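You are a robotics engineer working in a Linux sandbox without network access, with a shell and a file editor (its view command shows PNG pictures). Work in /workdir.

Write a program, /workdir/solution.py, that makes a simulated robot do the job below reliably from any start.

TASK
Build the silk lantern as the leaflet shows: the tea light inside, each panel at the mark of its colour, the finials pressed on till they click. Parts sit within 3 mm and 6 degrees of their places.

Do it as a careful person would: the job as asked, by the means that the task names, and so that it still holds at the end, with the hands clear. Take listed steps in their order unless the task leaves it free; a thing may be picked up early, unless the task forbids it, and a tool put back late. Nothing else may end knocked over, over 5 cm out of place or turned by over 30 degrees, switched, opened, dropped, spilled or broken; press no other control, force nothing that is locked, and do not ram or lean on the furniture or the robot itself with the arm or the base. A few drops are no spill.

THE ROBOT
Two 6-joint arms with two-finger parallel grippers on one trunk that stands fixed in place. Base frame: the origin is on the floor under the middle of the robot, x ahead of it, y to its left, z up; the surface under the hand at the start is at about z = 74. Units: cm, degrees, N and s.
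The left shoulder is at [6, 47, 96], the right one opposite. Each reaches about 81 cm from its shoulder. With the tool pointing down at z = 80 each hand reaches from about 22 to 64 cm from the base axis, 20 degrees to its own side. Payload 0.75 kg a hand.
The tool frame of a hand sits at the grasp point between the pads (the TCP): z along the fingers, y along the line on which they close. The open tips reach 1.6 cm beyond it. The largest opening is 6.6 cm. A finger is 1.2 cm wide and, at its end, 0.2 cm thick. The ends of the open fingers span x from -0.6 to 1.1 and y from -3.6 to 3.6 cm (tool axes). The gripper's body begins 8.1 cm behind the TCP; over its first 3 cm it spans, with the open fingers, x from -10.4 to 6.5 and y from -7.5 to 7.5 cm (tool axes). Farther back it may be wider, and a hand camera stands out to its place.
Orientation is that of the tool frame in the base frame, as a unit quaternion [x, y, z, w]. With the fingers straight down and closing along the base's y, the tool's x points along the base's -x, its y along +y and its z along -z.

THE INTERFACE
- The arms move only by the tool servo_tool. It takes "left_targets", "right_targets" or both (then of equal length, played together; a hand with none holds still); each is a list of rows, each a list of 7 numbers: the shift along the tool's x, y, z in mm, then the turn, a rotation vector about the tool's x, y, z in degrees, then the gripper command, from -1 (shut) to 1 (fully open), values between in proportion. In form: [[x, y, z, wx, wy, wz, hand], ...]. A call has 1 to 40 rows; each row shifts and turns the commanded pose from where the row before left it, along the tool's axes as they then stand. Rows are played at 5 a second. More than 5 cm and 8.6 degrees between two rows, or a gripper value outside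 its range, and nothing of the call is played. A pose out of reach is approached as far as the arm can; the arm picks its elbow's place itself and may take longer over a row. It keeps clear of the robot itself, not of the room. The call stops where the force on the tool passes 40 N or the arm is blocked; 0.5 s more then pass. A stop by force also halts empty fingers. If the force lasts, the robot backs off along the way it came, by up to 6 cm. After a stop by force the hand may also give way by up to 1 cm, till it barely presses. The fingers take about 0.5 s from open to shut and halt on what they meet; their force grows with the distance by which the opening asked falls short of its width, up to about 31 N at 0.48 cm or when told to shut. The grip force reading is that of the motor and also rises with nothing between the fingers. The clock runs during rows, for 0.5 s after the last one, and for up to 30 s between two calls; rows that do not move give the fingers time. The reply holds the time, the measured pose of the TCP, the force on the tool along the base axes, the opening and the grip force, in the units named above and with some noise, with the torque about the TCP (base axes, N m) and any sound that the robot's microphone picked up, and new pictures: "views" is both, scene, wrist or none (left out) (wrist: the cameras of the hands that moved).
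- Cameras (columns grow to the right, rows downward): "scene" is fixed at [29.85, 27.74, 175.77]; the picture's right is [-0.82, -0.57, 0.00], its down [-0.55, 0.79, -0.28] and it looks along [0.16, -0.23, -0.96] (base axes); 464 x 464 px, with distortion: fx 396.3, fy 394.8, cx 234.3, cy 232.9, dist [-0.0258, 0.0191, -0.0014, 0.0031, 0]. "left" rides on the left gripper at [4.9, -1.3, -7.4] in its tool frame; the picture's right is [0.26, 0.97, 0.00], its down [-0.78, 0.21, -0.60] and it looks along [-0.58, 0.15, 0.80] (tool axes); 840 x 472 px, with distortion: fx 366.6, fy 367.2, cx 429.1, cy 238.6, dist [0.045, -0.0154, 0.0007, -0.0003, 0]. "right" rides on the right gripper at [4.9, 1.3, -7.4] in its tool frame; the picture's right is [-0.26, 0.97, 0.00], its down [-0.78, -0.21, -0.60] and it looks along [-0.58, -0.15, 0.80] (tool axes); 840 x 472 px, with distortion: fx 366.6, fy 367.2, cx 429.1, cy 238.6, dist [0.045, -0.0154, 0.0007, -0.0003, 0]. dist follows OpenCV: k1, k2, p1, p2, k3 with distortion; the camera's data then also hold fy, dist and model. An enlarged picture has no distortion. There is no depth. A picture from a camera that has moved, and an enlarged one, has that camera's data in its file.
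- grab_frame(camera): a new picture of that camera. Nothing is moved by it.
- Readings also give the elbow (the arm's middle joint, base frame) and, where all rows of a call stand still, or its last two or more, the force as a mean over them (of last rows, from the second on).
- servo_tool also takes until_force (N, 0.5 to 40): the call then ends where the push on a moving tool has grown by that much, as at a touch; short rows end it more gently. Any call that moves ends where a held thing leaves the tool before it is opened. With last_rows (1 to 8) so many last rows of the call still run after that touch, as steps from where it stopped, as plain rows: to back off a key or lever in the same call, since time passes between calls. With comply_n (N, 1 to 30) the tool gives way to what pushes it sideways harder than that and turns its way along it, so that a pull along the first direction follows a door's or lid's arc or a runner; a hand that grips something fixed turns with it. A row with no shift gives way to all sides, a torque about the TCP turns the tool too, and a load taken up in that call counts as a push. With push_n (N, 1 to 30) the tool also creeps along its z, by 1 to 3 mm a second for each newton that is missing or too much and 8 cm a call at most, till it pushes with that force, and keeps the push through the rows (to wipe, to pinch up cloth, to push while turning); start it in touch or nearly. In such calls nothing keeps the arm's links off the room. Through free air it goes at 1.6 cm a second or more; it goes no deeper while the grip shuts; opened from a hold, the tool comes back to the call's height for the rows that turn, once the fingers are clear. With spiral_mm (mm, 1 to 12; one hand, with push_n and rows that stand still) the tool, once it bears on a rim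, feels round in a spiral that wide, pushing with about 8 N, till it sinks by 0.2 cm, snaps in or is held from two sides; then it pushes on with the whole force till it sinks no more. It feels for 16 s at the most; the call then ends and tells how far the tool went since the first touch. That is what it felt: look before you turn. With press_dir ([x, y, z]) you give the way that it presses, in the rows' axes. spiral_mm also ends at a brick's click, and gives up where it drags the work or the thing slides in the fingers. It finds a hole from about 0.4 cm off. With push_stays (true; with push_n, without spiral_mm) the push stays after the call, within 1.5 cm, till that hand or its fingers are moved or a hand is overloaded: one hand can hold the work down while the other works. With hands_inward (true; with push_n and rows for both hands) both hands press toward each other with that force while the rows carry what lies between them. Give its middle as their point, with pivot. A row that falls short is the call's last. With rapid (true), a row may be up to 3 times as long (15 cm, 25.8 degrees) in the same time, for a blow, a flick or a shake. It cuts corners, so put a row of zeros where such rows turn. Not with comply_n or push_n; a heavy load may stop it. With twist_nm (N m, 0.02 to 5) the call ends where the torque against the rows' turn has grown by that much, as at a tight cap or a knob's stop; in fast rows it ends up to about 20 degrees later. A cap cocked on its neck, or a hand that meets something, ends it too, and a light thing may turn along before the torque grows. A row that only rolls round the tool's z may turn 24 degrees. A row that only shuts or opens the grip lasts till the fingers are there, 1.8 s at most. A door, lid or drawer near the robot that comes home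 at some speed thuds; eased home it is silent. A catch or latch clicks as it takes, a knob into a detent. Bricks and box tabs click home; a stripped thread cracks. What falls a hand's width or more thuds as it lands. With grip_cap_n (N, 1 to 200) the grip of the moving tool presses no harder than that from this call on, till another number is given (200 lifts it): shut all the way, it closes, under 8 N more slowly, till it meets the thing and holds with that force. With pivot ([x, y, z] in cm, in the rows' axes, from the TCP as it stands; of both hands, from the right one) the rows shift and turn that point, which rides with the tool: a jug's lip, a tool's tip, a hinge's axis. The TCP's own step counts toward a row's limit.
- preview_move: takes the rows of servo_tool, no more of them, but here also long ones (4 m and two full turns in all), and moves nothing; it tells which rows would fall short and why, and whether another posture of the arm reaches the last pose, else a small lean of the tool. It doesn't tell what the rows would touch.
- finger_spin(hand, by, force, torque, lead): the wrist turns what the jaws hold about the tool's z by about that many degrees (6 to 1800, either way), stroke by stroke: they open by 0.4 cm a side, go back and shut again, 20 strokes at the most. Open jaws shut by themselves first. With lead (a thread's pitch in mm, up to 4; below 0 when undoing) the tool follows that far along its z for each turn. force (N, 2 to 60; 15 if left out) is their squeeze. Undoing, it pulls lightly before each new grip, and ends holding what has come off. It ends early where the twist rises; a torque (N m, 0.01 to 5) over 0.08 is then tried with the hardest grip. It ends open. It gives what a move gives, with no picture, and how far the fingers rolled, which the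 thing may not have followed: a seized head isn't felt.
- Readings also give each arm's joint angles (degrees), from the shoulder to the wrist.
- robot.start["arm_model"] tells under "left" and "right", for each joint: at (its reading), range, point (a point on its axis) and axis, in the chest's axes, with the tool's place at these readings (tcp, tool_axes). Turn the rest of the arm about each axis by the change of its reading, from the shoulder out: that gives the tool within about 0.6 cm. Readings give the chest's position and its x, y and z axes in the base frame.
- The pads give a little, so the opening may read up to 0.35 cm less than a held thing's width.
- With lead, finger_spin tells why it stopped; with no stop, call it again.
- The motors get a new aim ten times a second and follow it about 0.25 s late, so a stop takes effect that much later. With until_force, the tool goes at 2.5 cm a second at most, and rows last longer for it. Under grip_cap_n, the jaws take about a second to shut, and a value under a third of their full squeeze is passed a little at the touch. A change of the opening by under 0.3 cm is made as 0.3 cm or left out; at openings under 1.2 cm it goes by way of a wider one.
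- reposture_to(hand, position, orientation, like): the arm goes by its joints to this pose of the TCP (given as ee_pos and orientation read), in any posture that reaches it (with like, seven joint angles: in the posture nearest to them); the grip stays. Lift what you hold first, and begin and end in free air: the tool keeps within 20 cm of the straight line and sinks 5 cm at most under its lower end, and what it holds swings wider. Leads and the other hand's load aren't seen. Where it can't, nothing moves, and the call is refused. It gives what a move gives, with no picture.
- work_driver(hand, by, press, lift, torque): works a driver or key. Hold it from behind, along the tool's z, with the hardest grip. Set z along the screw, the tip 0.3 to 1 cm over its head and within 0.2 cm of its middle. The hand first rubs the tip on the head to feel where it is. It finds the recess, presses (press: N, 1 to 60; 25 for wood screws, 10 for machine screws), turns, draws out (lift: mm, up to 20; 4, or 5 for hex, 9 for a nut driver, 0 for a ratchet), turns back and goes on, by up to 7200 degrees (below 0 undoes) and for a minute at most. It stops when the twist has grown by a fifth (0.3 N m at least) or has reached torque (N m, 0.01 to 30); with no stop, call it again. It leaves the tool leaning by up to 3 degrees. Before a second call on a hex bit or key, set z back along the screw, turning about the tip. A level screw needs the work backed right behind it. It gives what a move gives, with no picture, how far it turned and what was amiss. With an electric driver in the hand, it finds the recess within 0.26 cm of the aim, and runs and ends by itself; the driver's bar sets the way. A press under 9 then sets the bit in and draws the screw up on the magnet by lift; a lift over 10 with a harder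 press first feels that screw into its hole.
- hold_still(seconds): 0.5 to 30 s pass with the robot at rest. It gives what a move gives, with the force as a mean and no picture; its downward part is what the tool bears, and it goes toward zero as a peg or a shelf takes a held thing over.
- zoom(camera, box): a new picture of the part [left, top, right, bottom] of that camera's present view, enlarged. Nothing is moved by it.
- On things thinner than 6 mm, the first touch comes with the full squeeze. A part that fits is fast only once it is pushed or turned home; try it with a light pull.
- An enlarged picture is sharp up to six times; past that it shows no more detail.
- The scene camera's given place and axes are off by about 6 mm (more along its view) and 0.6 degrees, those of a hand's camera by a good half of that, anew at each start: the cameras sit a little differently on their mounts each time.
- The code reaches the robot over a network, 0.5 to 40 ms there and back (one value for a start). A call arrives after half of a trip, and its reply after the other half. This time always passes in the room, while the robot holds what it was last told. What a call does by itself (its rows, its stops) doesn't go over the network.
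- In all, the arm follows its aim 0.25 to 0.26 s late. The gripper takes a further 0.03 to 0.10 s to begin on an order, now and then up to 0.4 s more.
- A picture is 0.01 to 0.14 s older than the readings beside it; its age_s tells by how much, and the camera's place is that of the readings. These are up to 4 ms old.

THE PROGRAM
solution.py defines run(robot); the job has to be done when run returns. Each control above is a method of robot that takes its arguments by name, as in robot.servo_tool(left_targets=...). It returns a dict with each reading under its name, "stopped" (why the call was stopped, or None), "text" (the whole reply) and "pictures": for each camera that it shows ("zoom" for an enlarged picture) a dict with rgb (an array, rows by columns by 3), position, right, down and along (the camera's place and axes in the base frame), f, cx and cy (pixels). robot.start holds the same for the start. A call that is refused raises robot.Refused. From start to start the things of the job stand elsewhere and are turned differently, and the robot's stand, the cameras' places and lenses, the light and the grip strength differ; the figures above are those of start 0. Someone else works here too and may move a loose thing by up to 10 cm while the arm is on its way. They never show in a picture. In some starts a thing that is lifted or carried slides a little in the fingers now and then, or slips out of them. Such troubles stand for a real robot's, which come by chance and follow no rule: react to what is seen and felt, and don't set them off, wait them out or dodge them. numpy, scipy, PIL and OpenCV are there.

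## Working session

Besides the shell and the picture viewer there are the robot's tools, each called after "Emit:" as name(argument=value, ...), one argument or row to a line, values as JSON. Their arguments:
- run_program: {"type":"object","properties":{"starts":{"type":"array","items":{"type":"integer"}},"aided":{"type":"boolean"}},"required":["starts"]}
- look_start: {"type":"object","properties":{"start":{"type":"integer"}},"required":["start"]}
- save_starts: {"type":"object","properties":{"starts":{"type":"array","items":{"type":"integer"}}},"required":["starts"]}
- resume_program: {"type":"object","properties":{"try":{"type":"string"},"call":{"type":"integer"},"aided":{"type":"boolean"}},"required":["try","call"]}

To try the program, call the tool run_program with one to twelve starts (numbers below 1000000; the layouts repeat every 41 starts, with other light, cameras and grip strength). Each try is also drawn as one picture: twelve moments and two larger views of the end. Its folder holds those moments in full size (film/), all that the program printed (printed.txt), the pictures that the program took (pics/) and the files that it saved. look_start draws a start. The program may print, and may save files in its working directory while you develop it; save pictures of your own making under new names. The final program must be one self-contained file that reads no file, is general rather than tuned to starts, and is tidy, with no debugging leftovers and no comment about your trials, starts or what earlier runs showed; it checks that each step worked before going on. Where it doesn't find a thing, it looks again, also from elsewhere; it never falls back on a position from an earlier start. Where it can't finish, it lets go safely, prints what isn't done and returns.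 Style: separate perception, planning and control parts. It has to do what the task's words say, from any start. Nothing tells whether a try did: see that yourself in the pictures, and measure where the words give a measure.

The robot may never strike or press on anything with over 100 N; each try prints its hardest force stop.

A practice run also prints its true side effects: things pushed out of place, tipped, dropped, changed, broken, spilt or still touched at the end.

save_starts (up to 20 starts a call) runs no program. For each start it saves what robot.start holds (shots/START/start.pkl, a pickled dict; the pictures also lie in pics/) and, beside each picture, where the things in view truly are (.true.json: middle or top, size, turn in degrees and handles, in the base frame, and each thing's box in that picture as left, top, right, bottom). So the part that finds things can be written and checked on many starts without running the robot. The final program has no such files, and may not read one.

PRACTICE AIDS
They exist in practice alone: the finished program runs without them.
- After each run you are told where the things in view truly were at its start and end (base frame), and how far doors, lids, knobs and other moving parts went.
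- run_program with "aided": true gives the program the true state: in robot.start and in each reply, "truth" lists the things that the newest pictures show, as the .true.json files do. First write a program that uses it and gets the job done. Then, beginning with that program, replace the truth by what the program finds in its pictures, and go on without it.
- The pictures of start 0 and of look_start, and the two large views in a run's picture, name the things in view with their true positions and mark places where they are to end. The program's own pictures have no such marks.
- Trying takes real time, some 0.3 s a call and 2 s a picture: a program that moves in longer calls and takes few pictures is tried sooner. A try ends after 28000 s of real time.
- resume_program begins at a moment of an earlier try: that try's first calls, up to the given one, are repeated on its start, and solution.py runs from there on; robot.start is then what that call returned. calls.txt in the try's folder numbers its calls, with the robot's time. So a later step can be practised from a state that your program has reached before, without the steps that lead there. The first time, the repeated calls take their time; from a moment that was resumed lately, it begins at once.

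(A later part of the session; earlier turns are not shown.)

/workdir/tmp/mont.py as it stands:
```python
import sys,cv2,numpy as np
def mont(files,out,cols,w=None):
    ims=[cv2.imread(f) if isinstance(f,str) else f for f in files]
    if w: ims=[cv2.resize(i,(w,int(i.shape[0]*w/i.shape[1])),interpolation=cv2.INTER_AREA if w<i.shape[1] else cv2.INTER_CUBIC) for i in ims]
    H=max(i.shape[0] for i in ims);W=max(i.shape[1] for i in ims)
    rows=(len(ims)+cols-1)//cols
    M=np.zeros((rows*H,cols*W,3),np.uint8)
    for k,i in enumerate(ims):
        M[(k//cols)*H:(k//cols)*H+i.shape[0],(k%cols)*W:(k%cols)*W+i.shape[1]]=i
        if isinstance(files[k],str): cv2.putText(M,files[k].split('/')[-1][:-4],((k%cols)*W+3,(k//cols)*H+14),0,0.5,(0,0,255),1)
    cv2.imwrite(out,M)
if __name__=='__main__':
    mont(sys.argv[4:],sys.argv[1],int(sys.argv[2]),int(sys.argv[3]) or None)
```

View /workdir/tmp/a.png

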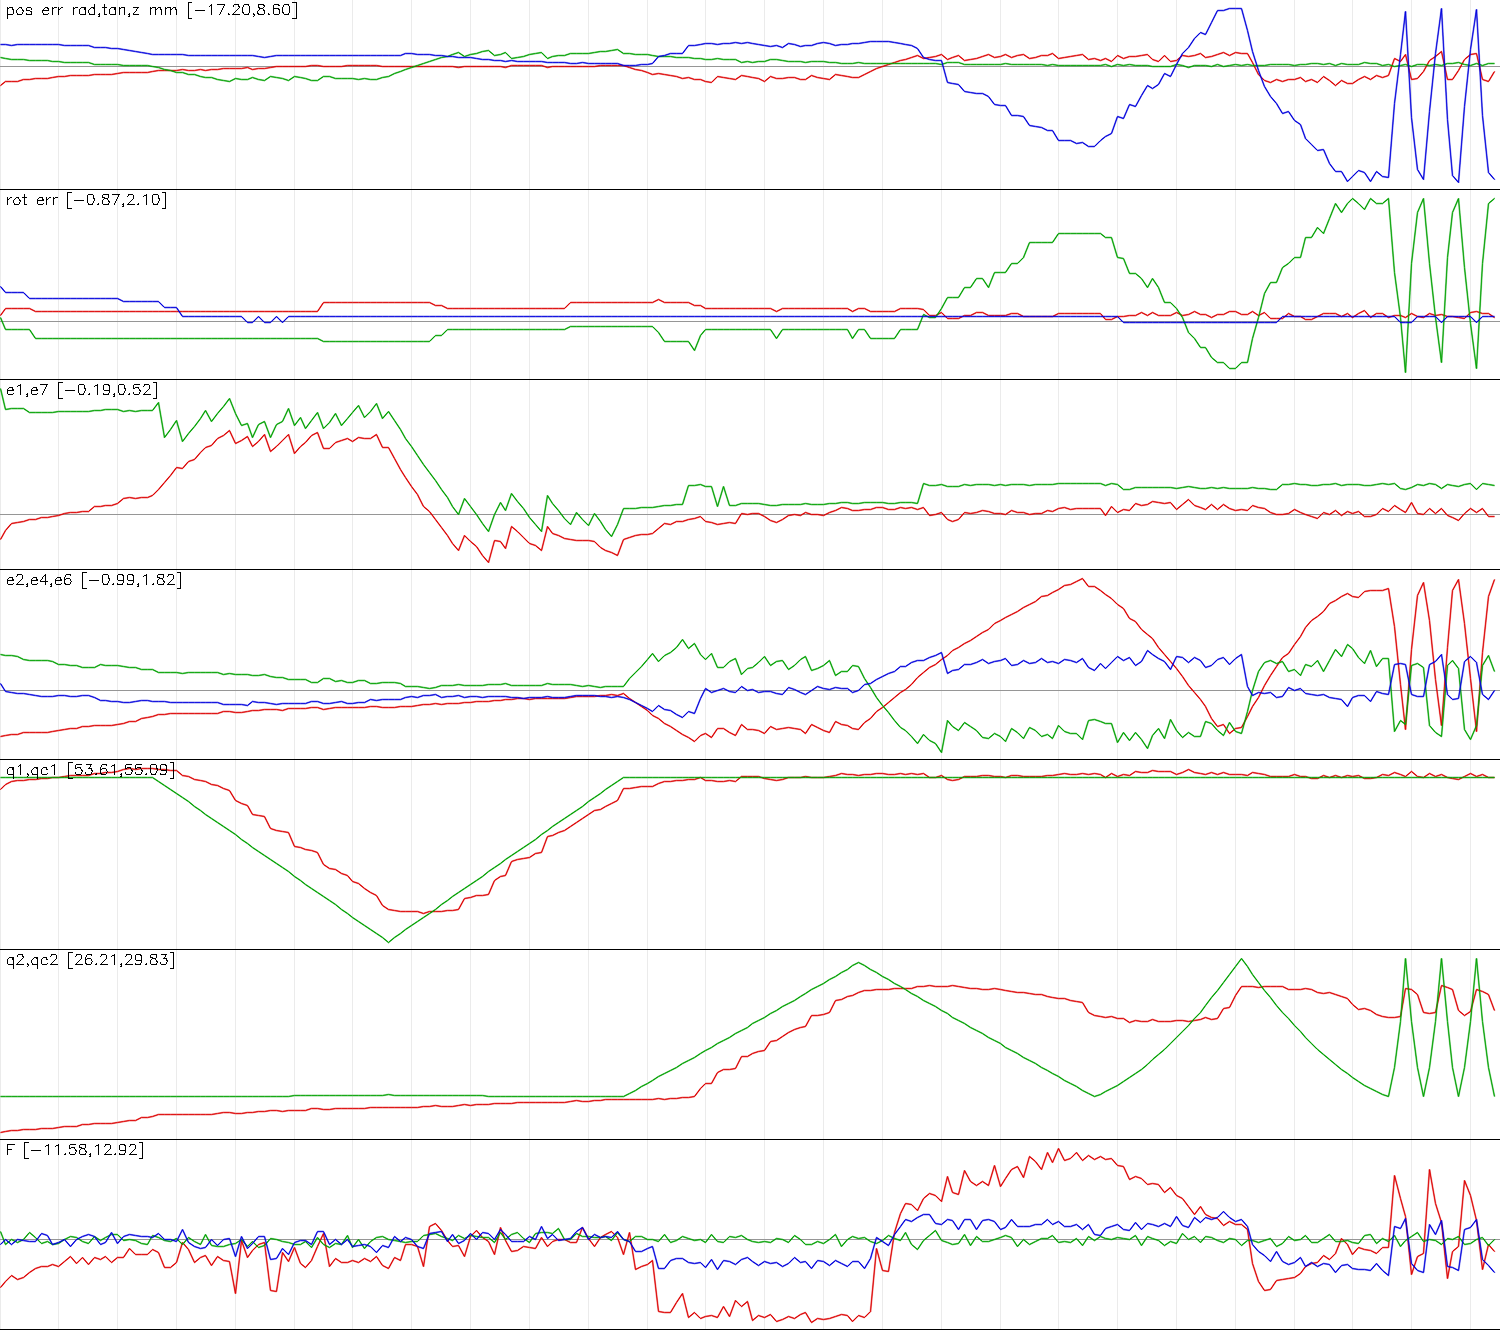

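```bash
cd /workdir; ls; ls dev tmp runs | head -120; cat dev/xlib.py; cat dev/kin.py
```

```text
dev
pics
runs
shots
solution.py
start0
tmp
dev:
kin.py
met.py
plot.py
xlib.py

runs:
004_start0
005_start0
006_start0
007_start1

tmp:
a.png
an1.py
an2.py
an3.py
an4.py
an5.py
b.png
exp1.py
exp2.py
exp3.py
fit6.pkl
mont.py
sheet.py
sheet0.png
sheet1.png
sheet2.png
sheet3.png
tr.py
tr2.py
import numpy as np, cv2, pickle, time, os
from scipy.spatial.transform import Rotation as Rot
def rv(w): return Rot.from_rotvec(np.asarray(w,float)).as_matrix()
def lg(R): return Rot.from_matrix(R).as_rotvec()
def Rz(a): return rv([0,0,np.radians(a)])
def Ry(a): return rv([0,np.radians(a),0])
def Rx(a): return rv([np.radians(a),0,0])
DOWN=np.diag([-1.,1,-1])
def toolR(heading,tilt,flip=False):
    R=Rz(heading)@Ry(-tilt)@DOWN
    return R@Rz(180) if flip else R
class Rec:
    def __init__(s,robot):
        s.r=robot; s.log=[]; s.last=robot.start; s.keep('start',{},robot.start)
        s.cmd={h:s.pose(h) for h in ('left','right')}
        s.g={'left':1.,'right':1.}
    def keep(s,name,kw,rep):
        d={k:v for k,v in rep.items() if k!='pictures'}
        d['pictures']={c:{**{k:v for k,v in p.items() if k!='rgb'},'png':cv2.imencode('.png',p['rgb'][:,:,::-1])[1]} for c,p in rep.get('pictures',{}).items()}
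        s.log.append((name,kw,d))
    def call(s,name,**kw):
        t=time.time()
        rep=getattr(s.r,name)(**kw)
        rep['real']=time.time()-t
        s.keep(name,kw,rep)
        if 'left_ee_pos' in rep or 'right_ee_pos' in rep: s.last={**s.last,**rep}
        return rep
    def pose(s,h): return np.array(s.last[h+'_ee_pos'],float),Rot.from_quat(s.last[h+'_orientation']).as_matrix()
    def rows(s,h,p,R,g=None,step=3.,astep=7.):
        p0,R0=s.cmd[h]; p=np.array(p,float)
        w=lg(R0.T@R); n=max(1,int(np.ceil(max(np.linalg.norm(p-p0)/step,np.degrees(np.linalg.norm(w))/astep))))
        if g is not None: s.g[h]=g
        out=[]
        for i in range(n):
            Ri=R0@rv(w*i/n)
            out.append([*(Ri.T@(p-p0)/n*10),*np.degrees(w/n),s.g[h]])
        s.cmd[h]=(p,R)
        return [[float(x) for x in r] for r in out]
    def go(s,h,p,R,g=None,step=3.,astep=7.,hold=0,**kw):
        rows=s.rows(h,p,R,g,step,astep)+[[0,0,0,0,0,0,s.g[h]]]*hold
        while rows:
            rep=s.call('servo_tool',**{h+'_targets':rows[:40]},**kw); rows=rows[40:]
        return rep
    def show(s,h,tag=''):
        p,R=s.pose(h); pc,Rc=s.cmd[h]
        print(tag,'t=%.1f'%s.last['t'],'p',np.round(p,2),'err mm',np.round((p-pc)*10,1),'deg',np.round(np.degrees(lg(R@Rc.T)),2),'F',s.last[h+'_wrist_force'],'q',s.last[h+'_joint angles'],'gap',s.last[h+'_finger_gap'],s.last.get('stopped') or '', 'real %.1f'%s.last.get('real',0))
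    def save(s,name='log.pkl'): pickle.dump(s.log,open(name,'wb'))
SH={'left':np.array([6,47,96.]),'right':np.array([6,-47,96.])}
def ik(h,p,R):
    w=p-20*R[:,2]-SH[h]; a1=np.arctan2(w[1],w[0]); r=np.hypot(w[0],w[1]); D=np.hypot(r,w[2]); L1,L2=30.594,30.
    c=(D*D-L1*L1-L2*L2)/(2*L1*L2)
    if abs(c)>1: return None
    e=np.arccos(c); u=np.arctan2(r,w[2])-np.arctan2(L2*np.sin(e),L1+L2*np.cos(e))
    M=(rv([0,0,a1])@rv([0,u+e,0])).T@R
    a=np.degrees([a1,u-0.1974,e+0.1974,np.arctan2(M[1,2],M[0,2]),np.arccos(M[2,2]),np.arctan2(M[2,1],-M[2,0])])
    if a[1]>70 or a[4]>126 or abs(a[5])>175 or abs(a[3])>175: return None
    return a
def campose(h,p,R):
    s=1 if h=='right' else -1
    return p+R@[4.9,1.3*s,-7.4], R@np.array([[-.2556*s,.9668,0],[-.7755,-.205*s,-.597],[-.577,-.1526*s,.802]]).T
def aim(h,target,R,d,px=(429,130)):
    c,Rc=campose(h,np.zeros(3),R); v=np.array([(px[0]-429)/366.6,(px[1]-238)/366.6,1]); v/=np.linalg.norm(v)
    return np.array(target)-d*Rc@v-c
def zoom_at(r,h,target,half):
    c,Rc=campose(h,*r.pose(h)); x=Rc.T@(np.array(target)-c); u=429+366.6*x[0]/x[2]; v=238+366.6*x[1]/x[2]
    hh=max(40,half*366.6/x[2]); hh=min(hh,235); hw=hh*840/472
    u=np.clip(u,hw,840-hw); v=np.clip(v,hh,472-hh)
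    return r.call('zoom',camera=h,box=[int(u-hw),int(v-hh),int(u+hw),int(v+hh)])
import numpy as np, pickle, cv2
from scipy.spatial.transform import Rotation as Rot
def rv(w): return Rot.from_rotvec(np.asarray(w,float)).as_matrix()
def lg(R): return Rot.from_matrix(R).as_rotvec()
J=[0,1,3,4,5,6]
class Chain:
    def __init__(s,start,h):
        m=start['arm_model'][h]; c=np.array(start['chest position'])
        s.at=np.radians(m['at'])[J]; s.pt=np.array(m['point'])[J]+[0,0,96.]; s.ax=np.array(m['axis'])[J]
        s.ax/=np.linalg.norm(s.ax,axis=1)[:,None]
        s.p0=np.array(m['tcp'])+[0,0,96.]; R=np.array(m['tool_axes']).T
        u,_,v=np.linalg.svd(R); s.R0=u@v
    def fk(s,q,jac=False):
        R=np.eye(3);t=np.zeros(3);A=[];P=[]
        for i in range(6):
            A.append(R@s.ax[i]);P.append(R@s.pt[i]+t)
            Ri=rv(s.ax[i]*(q[i]-s.at[i])); t=R@(s.pt[i]-Ri@s.pt[i])+t; R=R@Ri
        p=R@s.p0+t; Rt=R@s.R0
        if jac:
            A=np.array(A);P=np.array(P)
            return p,Rt,np.vstack([np.cross(A,p-P).T,A.T]),P
        return p,Rt
    def ik(s,p,R,q):
        q=q.copy()
        for i in range(30):
            p1,R1,Jm,_=s.fk(q,True); e=np.r_[p-p1,lg(R@R1.T)]
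            q+=np.linalg.lstsq(Jm,e,rcond=None)[0]
            if np.abs(e).max()<1e-7:break
        return q
def load(f):
    return pickle.load(open(f,'rb'))
def img(p): return cv2.imdecode(p['png'],1)
```

View /workdir/start0/pics/000_scene.png

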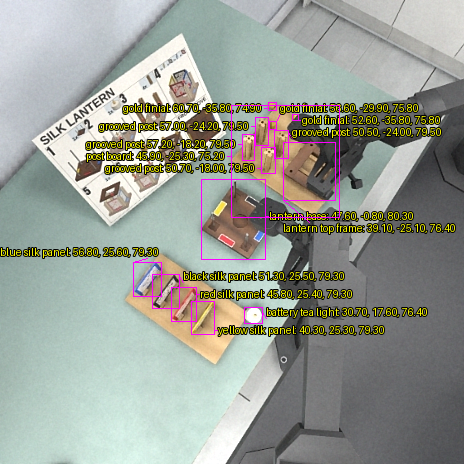

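```bash
cd /workdir; ls runs/006_start0/pics | head -100; cat runs/006_start0/calls.txt | head -80; cat dev/met.py; cat shots/0/pics/000_scene.true.json | head -c 2500
```

```text
000_left.json
000_left.png
000_right.json
000_right.png
000_scene.json
000_scene.png
002_right.json
002_right.png
003_zoom.json
003_zoom.png
004_zoom.json
004_zoom.png
005_zoom.json
005_zoom.png
006_zoom.json
006_zoom.png
007_right.json
007_right.png
009_zoom.json
009_zoom.png
010_zoom.json
010_zoom.png
011_zoom.json
011_zoom.png
012_right.json
012_right.png
013_zoom.json
013_zoom.png
014_right.json
014_right.png
016_zoom.json
016_zoom.png
017_zoom.json
017_zoom.png
018_right.json
018_right.png
019_zoom.json
019_zoom.png
020_zoom.json
020_zoom.png
021_right.json
021_right.png
023_zoom.json
023_zoom.png
024_zoom.json
024_zoom.png
025_right.json
025_right.png
026_zoom.json
026_zoom.png
027_zoom.json
027_zoom.png
028_right.json
028_right.png
030_zoom.json
030_zoom.png
031_right.json
031_right.png
032_zoom.json
032_zoom.png
035_left.json
035_left.png
036_zoom.json
036_zoom.png
037_zoom.json
037_zoom.png
038_left.json
038_left.png
039_zoom.json
039_zoom.png
040_zoom.json
040_zoom.png
041_left.json
041_left.png
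043_zoom.json
043_zoom.png
044_zoom.json
044_zoom.png
045_left.json
045_left.png
046_zoom.json
046_zoom.png
047_left.json
047_left.png
049_zoom.json
049_zoom.png
050_left.json
050_left.png
051_zoom.json
051_zoom.png
1 2.2 s servo_tool
2 4.5 s servo_tool
3 4.6 s zoom
4 4.7 s zoom
5 4.7 s zoom
6 4.8 s zoom
7 6.8 s servo_tool
8 6.8 s zoom
9 6.9 s zoom
10 7.0 s zoom
11 9.7 s servo_tool
12 9.8 s zoom
13 12.3 s servo_tool
14 12.4 s zoom
15 12.5 s zoom
16 15.3 s servo_tool
17 15.3 s zoom
18 15.4 s zoom
19 18.2 s servo_tool
20 18.2 s zoom
21 18.3 s zoom
22 21.1 s servo_tool
23 21.1 s zoom
24 21.2 s zoom
25 23.9 s servo_tool
26 24.0 s zoom
27 27.6 s servo_tool
28 27.6 s zoom
29 30.8 s servo_tool
30 32.9 s servo_tool
31 33.0 s zoom
32 33.1 s zoom
33 35.7 s servo_tool
34 35.7 s zoom
35 35.8 s zoom
36 38.0 s servo_tool
37 38.0 s zoom
38 38.1 s zoom
39 40.6 s servo_tool
40 40.7 s zoom
41 43.3 s servo_tool
42 43.3 s zoom
43 45.3 s servo_tool
44 45.4 s zoom
"""Development-only metrology: edge fit with free dimensions."""
import numpy as np, cv2, pickle
from scipy.spatial.transform import Rotation as Rot
from scipy.ndimage import map_coordinates, gaussian_filter1d
np.set_printoptions(precision=3,suppress=True,linewidth=200)
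def rv(w): return cv2.Rodrigues(np.asarray(w,float))[0]
def lg(R): return Rot.from_matrix(R).as_rotvec()
def T(R=np.eye(3),p=(0,0,0)):
    M=np.eye(4);M[:3,:3]=R;M[:3,3]=p;return M
def Rz(a): return rv([0,0,np.radians(a)])
inv=np.linalg.inv
def ap(M,X): return X@M[:3,:3].T+M[:3,3]
def nudge(M,d): return T(rv(d[3:])@M[:3,:3],M[:3,3]+d[:3])
class View:
    def __init__(s,p,off=0.):
        s.bgr=cv2.imdecode(p['png'],1) if 'png' in p else p['rgb'][:,:,::-1].copy()
        s.im=s.bgr.astype(np.float32); s.f=p['f'];s.fy=p.get('fy',p['f']);s.cx=p['cx']+off;s.cy=p['cy']+off;s.dist=p.get('dist')
        R=np.array([p['right'],p['down'],p['along']]).T;u,_,v=np.linalg.svd(R);s.read=T(u@v,p['position'])
        s.h,s.w=s.im.shape[:2]
        b=cv2.GaussianBlur(s.im,(0,0),2); d=((b.max(2)<105)&(b.max(2)-b.min(2)<16)).astype(np.uint8)
        n,l,st,_=cv2.connectedComponentsWithStats(d); m=np.zeros_like(d)
        for i in range(1,n):
            x,y,w,h,a=st[i]
            if (y+h>=s.h or x==0 or x+w>=s.w) and a>3000: m[l==i]=1
        s.mask=cv2.dilate(m,np.ones((11,11),np.uint8))>0
    def proj(s,X):
        x=X[...,0]/X[...,2];y=X[...,1]/X[...,2]
        if s.dist is not None:
            k1,k2,p1,p2,k3=s.dist;r=x*x+y*y;k=1+k1*r+k2*r*r
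            x,y=x*k+2*p1*x*y+p2*(r+2*x*x),y*k+p1*(r+2*y*y)+2*p2*x*y
        return np.stack([s.f*x+s.cx,s.fy*y+s.cy],-1)
    def rays(s,uv):
        K=np.array([[s.f,0,s.cx],[0,s.fy,s.cy],[0,0,1]])
        x=cv2.undistortPoints(np.array(uv,float).reshape(-1,1,2),K,None if s.dist is None else np.array(s.dist,float))[:,0]
        return np.c_[x,np.ones(len(x))]
def shots(f,off=0.):
    out=[];last={};cur={}
    for name,kw,rep in pickle.load(open(f,'rb')):
        if 'left_ee_pos' in rep or 'right_ee_pos' in rep: last={**last,**rep}
        if name in('servo_tool','hold_still'):
            for h in('left','right'):
                if h+'_targets' in kw: cur.pop(h,None)
        for c,p in rep['pictures'].items():
            cam=kw['camera'] if c=='zoom' else c
            v=View(p,off)
            if cam not in cur or np.abs(cur[cam]['read']-v.read).max()>.03:
                cur[cam]=dict(cam=cam,views=[],read=v.read,pose=v.read.copy(),rep=last);out.append(cur[cam])
            cur[cam]['views'].append(v)
    return out
def seg(a,b,n,pol=0,tag=''):
    a=np.array(a,float);b=np.array(b,float);t=np.linspace(0,1,n+2)[1:-1,None]*.9+.05
    return a+(b-a)*t,np.tile((b-a)/np.linalg.norm(b-a),(n,1)),np.full(n,pol),[tag]*n
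def poly(P,n,pol=0,tag=''): return [seg(P[i],P[(i+1)%len(P)],n,pol,tag) for i in range(len(P))]
def rect(cx,cy,hx,hy,z,n,pol=0,tag='',k=0):
    P=np.array([[cx-hx,cy-hy,z],[cx+hx,cy-hy,z],[cx+hx,cy+hy,z],[cx-hx,cy+hy,z]])@Rz(90*k).T
    return poly(P,n,pol,tag)
def ring(x,y,z,r,n,pol=0,tag=''):
    a=np.arange(n)*2*np.pi/n;c,s=np.cos(a),np.sin(a)
    return [(np.c_[x+r*c,y+r*s,np.full(n,z)],np.c_[-s,c,0*c],np.full(n,pol),[tag]*n)]
def limb(x,y,r0,z0,r1,z1,eye,n,tag=''):
    e=eye-[x,y,0];k=(r1-r0)/(z1-z0);c=np.clip((r0+k*(e[2]-z0))/np.hypot(e[0],e[1]),-1,1);out=[]
    for sg in(1,-1):
        a=np.arctan2(e[1],e[0])+sg*np.arccos(c);d=np.array([np.cos(a),np.sin(a),0])
        out.append(seg(r0*d+[x,y,z0],r1*d+[x,y,z1],n,0,tag))
    return out
def cat(L): return np.vstack([l[0] for l in L]),np.vstack([l[1] for l in L]),np.concatenate([l[2] for l in L]),np.array(sum([l[3] for l in L],[]))
def hidden(eye,P,boxes,eps=.03):
    hid=np.zeros(len(P),bool);d=P-eye;d[np.abs(d)<1e-9]=1e-9
    for c,h in boxes:
        c=np.array(c,float);h=np.array(h,float)-eps
        a=(c-h-eye)/d;b=(c+h-eye)/d
        t0=np.minimum(a,b).max(1);t1=np.maximum(a,b).min(1)
        hid|=(t0<t1)&(t0<1)&(t1>0)
    return hid
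def measure(v,uv,n,pol,rng):
    d=np.arange(-rng-3,rng+3.01,.5);t=np.c_[-n[:,1],n[:,0]]
    prof=0
    for o in(-2,-1,0,1,2):
        X=uv[:,None]+n[:,None]*d[None,:,None]+t[:,None]*o
        prof=prof+cv2.remap(v.im,X[...,0].astype(np.float32),X[...,1].astype(np.float32),cv2.INTER_LINEAR,borderMode=cv2.BORDER_REPLICATE)/5
    g=gaussian_filter1d(prof,1.6,axis=1,order=1)*2
    m=np.linalg.norm(g,axis=2)/1.73; L=g.mean(2)
    m=np.where(pol[:,None]*L<0,0,m)
    sc=m*np.exp(-.5*(d/(rng*.7))**2); pk=(m[:,1:-1]>=m[:,:-2])&(m[:,1:-1]>m[:,2:]);sc=sc[:,1:-1]*pk*(np.abs(d[1:-1])<=rng)
    i=sc.argmax(1)+1;r=np.arange(len(uv));a,b,c=m[r,i-1],m[r,i],m[r,i+1]
    return d[i]+.25*(a-c)/np.minimum(a-2*b+c,-1e-6),np.where(sc.max(1)>0,b,0)
def fit(S,bodies,dims,free,rngs=(8,5,3,2,2,2),camfree=True,verbose=False):
    """bodies: dicts with pose, make(dims,eye)->(edges,boxes), dof (6 flags), optional shots list."""
    for rng in rngs:
        nb=len(bodies);N=6*len(S)+6*nb+len(free);A=[];B=[];W=[];tags=[];sid=[]
        for si,s in enumerate(S):
            for v in s['views']:
                v.dbg=[]
                for bi,b in enumerate(bodies):
                    if 'shots' in b and not any(s is x for x in b['shots']):continue
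                    M=inv(s['pose'])@b['pose'];eye=inv(M)[:3,3]
                    E,boxes=b['make'](dims,eye);P,Tn,pol,tg=cat(E);X=ap(M,P)
                    uv=v.proj(X);ok=(X[:,2]>2)&(uv[:,0]>5)&(uv[:,0]<v.w-6)&(uv[:,1]>5)&(uv[:,1]<v.h-6)&(np.abs(X[:,0]/X[:,2])<1.3)&(np.abs(X[:,1]/X[:,2])<.8)
                    ok[ok]=~v.mask[uv[ok,1].astype(int),uv[ok,0].astype(int)]|b.get('dark',False)
                    ok&=~hidden(eye,P,boxes)
                    for o in bodies:
                        if o is not b:
                            Mo=inv(o['pose']);eo=ap(Mo,s['pose'][:3,3]);ok&=~hidden(eo,ap(Mo@b['pose'],P),o['make'](dims,eo)[1],-.05)
                    if ok.sum()<4:continue
                    uv=uv[ok];t=v.proj(ap(M,P+.01*Tn))[ok]-uv;t/=np.linalg.norm(t,axis=1)[:,None];n=np.c_[t[:,1],-t[:,0]]
                    d,m=measure(v,uv,n,pol[ok],rng*(max(1,v.f/800) if rng>2 else 1))
                    Xw=ap(b['pose'],P[ok]);J=np.zeros((ok.sum(),N));C=inv(s['pose'])
                    G=np.stack([((v.proj(ap(C,Xw+e*1e-4))-uv)*n).sum(1)/1e-4 for e in np.eye(3)],1)
                    J[:,6*si:6*si+3]=-G;J[:,6*si+3:6*si+6]=-np.cross(Xw-s['pose'][:3,3],G)
                    k=6*len(S)+6*bi;J[:,k:k+3]=G;J[:,k+3:k+6]=np.cross(Xw-b['pose'][:3,3],G)
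                    for j,name in enumerate(free):
                        P2=cat(b['make']({**dims,name:dims[name]+1e-4},eye)[0])[0]
                        J[:,N-len(free)+j]=((v.proj(ap(M,P2[ok]))-uv)*n).sum(1)/1e-4
                    A.append(J);B.append(d);W.append(m*m/(m*m+25));tags+=list(tg[ok]);sid+=[si]*len(d);v.dbg.append((uv,n,d,m))
        A=np.vstack(A);B=np.concatenate(B);W=np.concatenate(W)
        pr=np.r_[np.tile([1/3.**2]*3+[1/.2**2]*3,len(S))*(1 if camfree else 1e12),np.concatenate([np.where(b['dof'],1.,1e12) for b in bodies]),np.full(len(free),1/.1**2)]
        x=np.zeros(N)
        for c in(rng,rng*.5,max(.4,rng*.25),max(.4,rng*.2)):
            w=W/(1+((B-A@x)/c)**2)**2
            H=(A.T*w)@A/.25+np.diag(pr);x=np.linalg.solve(H,(A.T*w)@B/.25)
        for si,s in enumerate(S):s['pose']=nudge(s['pose'],x[6*si:6*si+6])
        for bi,b in enumerate(bodies):b['pose']=nudge(b['pose'],x[6*len(S)+6*bi:][:6])
        for j,name in enumerate(free):dims[name]+=x[N-len(free)+j]
    r=B-A@x;cov=inv(H);sd=np.sqrt(np.diag(cov));tags=np.array(tags)
    for si,s in enumerate(S): s['cov']=cov[6*si:6*si+6,6*si:6*si+6]; k=np.array(sid)==si; s['good']=((np.abs(r[k])<.7)&(W[k]>.3)).sum(),k.sum()
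    if verbose:
        for j,name in enumerate(free):print(f'  {name}={dims[name]:.4f}+-{sd[N-len(free)+j]:.4f}')
        for t in sorted(set(tags)):
            k=tags==t;g=k&(np.abs(r)<1)&(W>.3);print(f'  {t}: n={k.sum()} good={g.sum()/k.sum():.2f} mean={r[g].mean() if g.any() else 0:.2f} sd={r[g].std() if g.any() else 0:.2f}')
def draw(v,z=1):
    im=cv2.resize(v.bgr,None,fx=z,fy=z,interpolation=cv2.INTER_CUBIC)
    for uv,n,d,m in getattr(v,'dbg',[]):
        for p,dd,mm in zip(uv,d,m):
            cv2.circle(im,tuple(np.round(((p+.5)*z-.5)*16).astype(int).tolist()),16,(0,255,0) if abs(dd)<.8 and mm>3 else (0,0,255),-1,cv2.LINE_AA,4)
    return im
BD=dict(h=7.4,th=1.2,mc=6.5,mx=.75,my=1.95,ix=.6,iy=1.8,mz=0.02,pk=1.25,rr=2.05,rod=.3,top=12.6,tip=.22,ch=.08,sp=5.)
def make_base(D,eye):
    z=D['th'];E=rect(0,0,D['h'],D['h'],z,24,0,'plate');bx=[((0,0,z/2),(D['h'],D['h'],z/2))]
    E+=rect(0,0,D['h'],D['h'],0,12,0,'foot')
    for k in range(4):
        E+=rect(D['mc'],0,D['mx'],D['my'],z+D['mz'],10,-1,'markout',k)+rect(D['mc'],0,D['ix'],D['iy'],z+D['mz'],10,1,'markin',k)
        E+=rect(D['sp'],D['sp'],D['pk'],D['pk'],z,6,0,'pocket',k)
        x,y,_=Rz(90*k)@[D['sp'],D['sp'],0]
        E+=ring(x,y,D['top'],D['tip'],12,0,'tip')+ring(x,y,D['top']-D['ch'],D['rod'],16,0,'neck')+limb(x,y,D['rod'],z,D['rod'],D['top']-.1,eye,16,'rod')
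        E+=[seg(Rz(90*k)@[D['h'],D['h'],0],Rz(90*k)@[D['h'],D['h'],z],3,0,'corner')]
        bx.append(((x,y,6.2),(.24,.24,6.2)))
    E+=ring(0,0,z,D['rr'],30,0,'recess')
    return E,bx
def find_marks(v):
    b=cv2.GaussianBlur(v.im,(0,0),1);B,G,R=b[...,0],b[...,1],b[...,2];out={}
    for name,m in dict(blue=(B>1.5*R)&(B>1.15*G)&(B>70),red=(R>1.9*G)&(R>1.7*B)&(R>90),yellow=(R>1.9*B)&(G>.8*R)&(R>90),black=(b.max(2)<90)&(B>R*.97)&~v.mask).items():
        n,l,st,c=cv2.connectedComponentsWithStats(m.astype(np.uint8));out[name]=[(c[i],st[i,4]) for i in range(1,n) if st[i,4]>60]
    return out
BD.update(th=1.6,mc=6.45,mx=.85,my=2.15,ix=.7,iy=2.0,pk=1.18,tip=.21,ch=.09,mz=.03,
  a=1.1,g=.21,gd=.7,rb=.36,ph=9.5, fo=6.6,fi=3.5,ft=.8,fh=.38, pw=4.25,pH=9.,pt=.15,pb=.7,
  r0=.9,z1=1.4,r2=.76,z2=1.8,r3=.4,z3=2.1,fb=.33, lr=1.9,lh=1.8,fr=.45,bt=.8,kx=7.5,ky=14.)
def make_base(D,eye):
    z=D['th'];E=rect(0,0,D['h'],D['h'],z,24,0,'plate');bx=[((0,0,z/2),(D['h'],D['h'],z/2))]
    E+=rect(0,0,D['h'],D['h'],0,12,0,'foot')
    for k in range(4):
        E+=rect(D['mc'],0,D['mx'],D['my'],z+D['mz'],10,-1,'markout',k)+rect(D['mc'],0,D['ix'],D['iy'],z+D['mz'],10,1,'markin',k)
        E+=rect(D['sp'],D['sp'],D['pk'],D['pk'],z,6,0,'pocket',k)
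        x,y,_=Rz(90*k)@[D['sp'],D['sp'],0]
        E+=ring(x,y,D['top'],D['tip'],12,0,'tip')+ring(x,y,D['top']-D['ch'],D['rod'],16,0,'neck')+limb(x,y,D['rod'],z,D['rod'],D['top']-.1,eye,16,'rod')
        E+=[seg(Rz(90*k)@[D['h'],D['h'],0],Rz(90*k)@[D['h'],D['h'],z],3,0,'corner')]
        bx.append(((x,y,D['top']/2-.1),(.26,.26,D['top']/2-.1)))
    E+=ring(0,0,z,D['rr'],30,0,'recess')
    return [(p,t,-pol,g) for p,t,pol,g in E],bx
def make_post(D,eye):
    a,g,d,H=D['a'],D['g'],D['gd'],D['ph'];E=ring(0,0,H,D['rb'],20,1,'bore');bx=[((0,0,H/2),(d,d,H/2))]
    for k in range(4):
        R=Rz(90*k);P=np.array([[a,-a,0],[a,-g,0],[d,-g,0],[d,g,0],[a,g,0],[a,a,0]])@R.T;up=np.array([0,0,H])
        for i in range(5):
            E.append(seg(P[i]+up,P[i+1]+up,4 if i in(0,4) else 2,0,['ptop','pgs','pgb','pgs','ptop'][i]))
            if i in(0,4):E.append(seg(P[i],P[i+1],4,0,'pfoot'))
        for i in(0,1,4):E.append(seg(P[i],P[i]+up,14,0,'pcorner' if i==0 else 'plip'))
        bx.append((R@[(a+g)/2,(a+g)/2,H/2],((a-g)/2,(a-g)/2,H/2)))
    return E,bx
def make_frame(D,eye):
    o,i,t=D['fo'],D['fi'],D['ft'];E=rect(0,0,o,o,t,20,0,'fout')+rect(0,0,o,o,0,10,0,'foutb')+rect(0,0,i,i,t,14,0,'fin')+rect(0,0,i,i,0,7,0,'finb');bx=[]
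    for k in range(4):
        x,y,_=Rz(90*k)@[D['sp'],D['sp'],0];E+=ring(x,y,t,D['fh'],16,0,'fhole')
        bx.append((Rz(90*k)@[(o+i)/2,0,t/2],np.abs(Rz(90*k)@[(o-i)/2,o,t/2])))
    return E,bx
def make_panel(D,eye):
    w,H,t,b=D['pw'],D['pH'],D['pt'],D['pb'];E=[]
    for s in(1,-1):
        E+=poly([[-w,s*t,0],[w,s*t,0],[w,s*t,H],[-w,s*t,H]],14,0,'kout')
        E+=poly([[b-w,s*t,b],[w-b,s*t,b],[w-b,s*t,H-b],[b-w,s*t,H-b]],12,0,'kin')
        for z in(0,H):E.append(seg([s*w,-t,z],[s*w,t,z],2,0,'kend'))
    return E,[((0,0,H/2),(w,.04,H/2)),((0,0,b/2),(w,t,b/2)),((0,0,H-b/2),(w,t,b/2)),((w-b/2,0,H/2),(b/2,t,H/2)),((b/2-w,0,H/2),(b/2,t,H/2))]
def lathe_rings(pr,eye,n,tag):
    E=[]
    for i in range(len(pr)-1):
        (r0,z0),(r1,z1)=pr[i],pr[i+1]
        if z1>z0:
            e=np.hypot(eye[0],eye[1])
            L=limb(0,0,r0,z0,r1,z1,eye,5,tag+'limb%d'%i)
            if abs((r0+(r1-r0)/(z1-z0)*(eye[2]-z0))/e)>=1:L=[(p*0+1e3,t,o,g) for p,t,o,g in L]
            E+=L
    for i in range(1,len(pr)-1):
        p,t,o,g=ring(0,0,pr[i][1],pr[i][0],n,0,tag+'ring%d'%i)[0];u=p[:,:2]/pr[i][0];F=[]
        for (r0,z0),(r1,z1) in(pr[i-1:i+1],pr[i:i+2]):
            F.append((np.c_[u*(z1-z0),np.full(n,r0-r1)]*(eye-p)).sum(1)>0)
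        vis=(F[0]!=F[1])|(F[0]&F[1]&(i in(1,len(pr)-2)))
        p[~vis]=1e3;E.append((p,t,o,g))
    return E
def make_finial(D,eye): return lathe_rings([(0,0),(D['r0'],0),(D['r0'],D['z1']),(D['r2'],D['z2']),(D['r3'],D['z3']),(0,D['z3'])],eye,40,'g'),[]
def make_light(D,eye): return lathe_rings([(0,0),(D['lr'],0),(D['lr'],D['lh']),(0,D['lh'])],eye,48,'l'),[]
def make_board(D,eye): return rect(0,0,11.5,14,D['bt'],30,0,'board'),[((0,0,D['bt']/2),(11.5,14,D['bt']/2))]
def make_rack(D,eye): return rect(0,0,D['kx'],D['ky'],D['bt'],30,0,'rack'),[((0,0,D['bt']/2),(D['kx'],D['ky'],D['bt']/2))]
def overlay(s,v,bodies,D):
    im=v.bgr.copy()
    for b in bodies:
        M=inv(s['pose'])@b['pose'];eye=inv(M)[:3,3];E,bx=b['make'](D,eye);P=cat(E)[0];P=P[(np.abs(P).max(1)<100)&~hidden(eye,P,bx)];X=ap(M,P);X=X[X[:,2]>1]
        for p in v.proj(X):
            if np.abs(p).max()<2000:cv2.circle(im,(int(p[0]*16),int(p[1]*16)),14,(255,0,255),-1,cv2.LINE_AA,4)
    return im
{"time_s": 0.0, "things": [{"name": "lantern base", "centre": [47.6, -0.8, 80.3], "size": [14.8, 14.8, 12.6], "yaw": -178.0, "tilt": 0, "foot_top_z": [74.0, 86.6], "box": [201, 179, 265, 259]}, {"name": "grooved post", "centre": [50.7, -18.0, 79.5], "size": [2.2, 2.2, 9.5], "yaw": -92.0, "tilt": 0, "foot_top_z": [74.8, 84.3], "box": [261, 147, 275, 173]}, {"name": "grooved post", "centre": [57.2, -18.2, 79.5], "size": [2.2, 2.2, 9.5], "yaw": -92.0, "tilt": 0, "foot_top_z": [74.8, 84.3], "box": [242, 134, 254, 160]}, {"name": "grooved post", "centre": [50.5, -24.0, 79.5], "size": [2.2, 2.2, 9.5], "yaw": -92.0, "tilt": 0, "foot_top_z": [74.8, 84.3], "box": [274, 130, 288, 158]}, {"name": "grooved post", "centre": [57.0, -24.2, 79.5], "size": [2.2, 2.2, 9.5], "yaw": -92.0, "tilt": 0, "foot_top_z": [74.8, 84.3], "box": [255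, 117, 268, 145]}, {"name": "battery tea light", "centre": [30.7, 17.6, 76.4], "size": [3.8, 3.8, 3.8], "yaw": 99.0, "tilt": 18, "foot_top_z": [73.9, 78.8], "box": [244, 307, 262, 323]}, {"name": "red silk panel", "centre": [45.8, 25.4, 79.3], "size": [8.5, 0.3, 9.0], "yaw": -89.0, "tilt": 2, "foot_top_z": [74.8, 83.8], "box": [171, 287, 196, 321]}, {"name": "blue silk panel", "centre": [56.8, 25.6, 79.3], "size": [8.5, 0.3, 9.0], "yaw": -89.0, "tilt": 2, "foot_top_z": [74.8, 83.8], "box": [133, 262, 161, 296]}, {"name": "black silk panel", "centre": [51.3, 25.5, 79.3], "size": [8.5, 0.3, 9.0], "yaw": -89.0, "tilt": 2, "foot_top_z": [74.8, 83.8], "box": [152, 274, 179, 308]}, {"name": "yellow silk panel", "centre": [40.3, 25.3, 79.3], "size": [8.5, 0.3, 9.0], "yaw": -89.0, "tilt": 2, "foot_top_z": [74.8, 83.8], "box": [191, 301, 214, 334]}, {"name": "lantern top frame", "centre": [39.1, -25.1, 76.4], "size": [13.2, 13.2, 0.8], "yaw": -92.0, "tilt": 0, "foot_top_z": [76.0, 76.8], "box": [283, 142, 335, 200]}, {"name": "gold finial", "centre": [52.0, -28.4, 75.8], "size": [1.8, 1.8, 2.1], "yaw": 79.0, "tilt": 0, "foot_top_z": [74.8, 76.9]}, {"name": "gold finial", "centre": [56.6, -29.9, 75.8], "size": [1.8, 1.8, 2.1], "yaw": 88.0, "tilt": 0, "foot_top_z": [74.8, 76.9], "box": [269, 121, 276, 129]}, {"name": "gold finial", "centre": [52.6, -35.8, 75.8], "size": [1.8, 1.8, 2.1], "yaw": -164.0, "tilt": 0, "foot_top_z": [74.8, 76.9], "box": [292, 114, 298, 120]}, {"name": "gold finial", "centre": [60.7, -35.8, 74.9], "size": [1.8, 1.8, 2.1], "yaw": -90.0, "tilt": 90, "foot_top_z": [73.6, 76.2], "box": [268, 102, 276, 110]}, {"name": "post board",
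```

```bash
cd /workdir; P=runs/006_start0/pics; python3 tmp/mont.py tmp/a.png 2 0 $P/007_right.png $P/012_right.png $P/014_right.png $P/018_right.png $P/021_right.png $P/025_right.png; python3 tmp/mont.py tmp/b.png 2 0 $P/028_right.png $P/031_right.png $P/035_left.png $P/038_left.png $P/041_left.png $P/045_left.png
```

```text
(no output)
```

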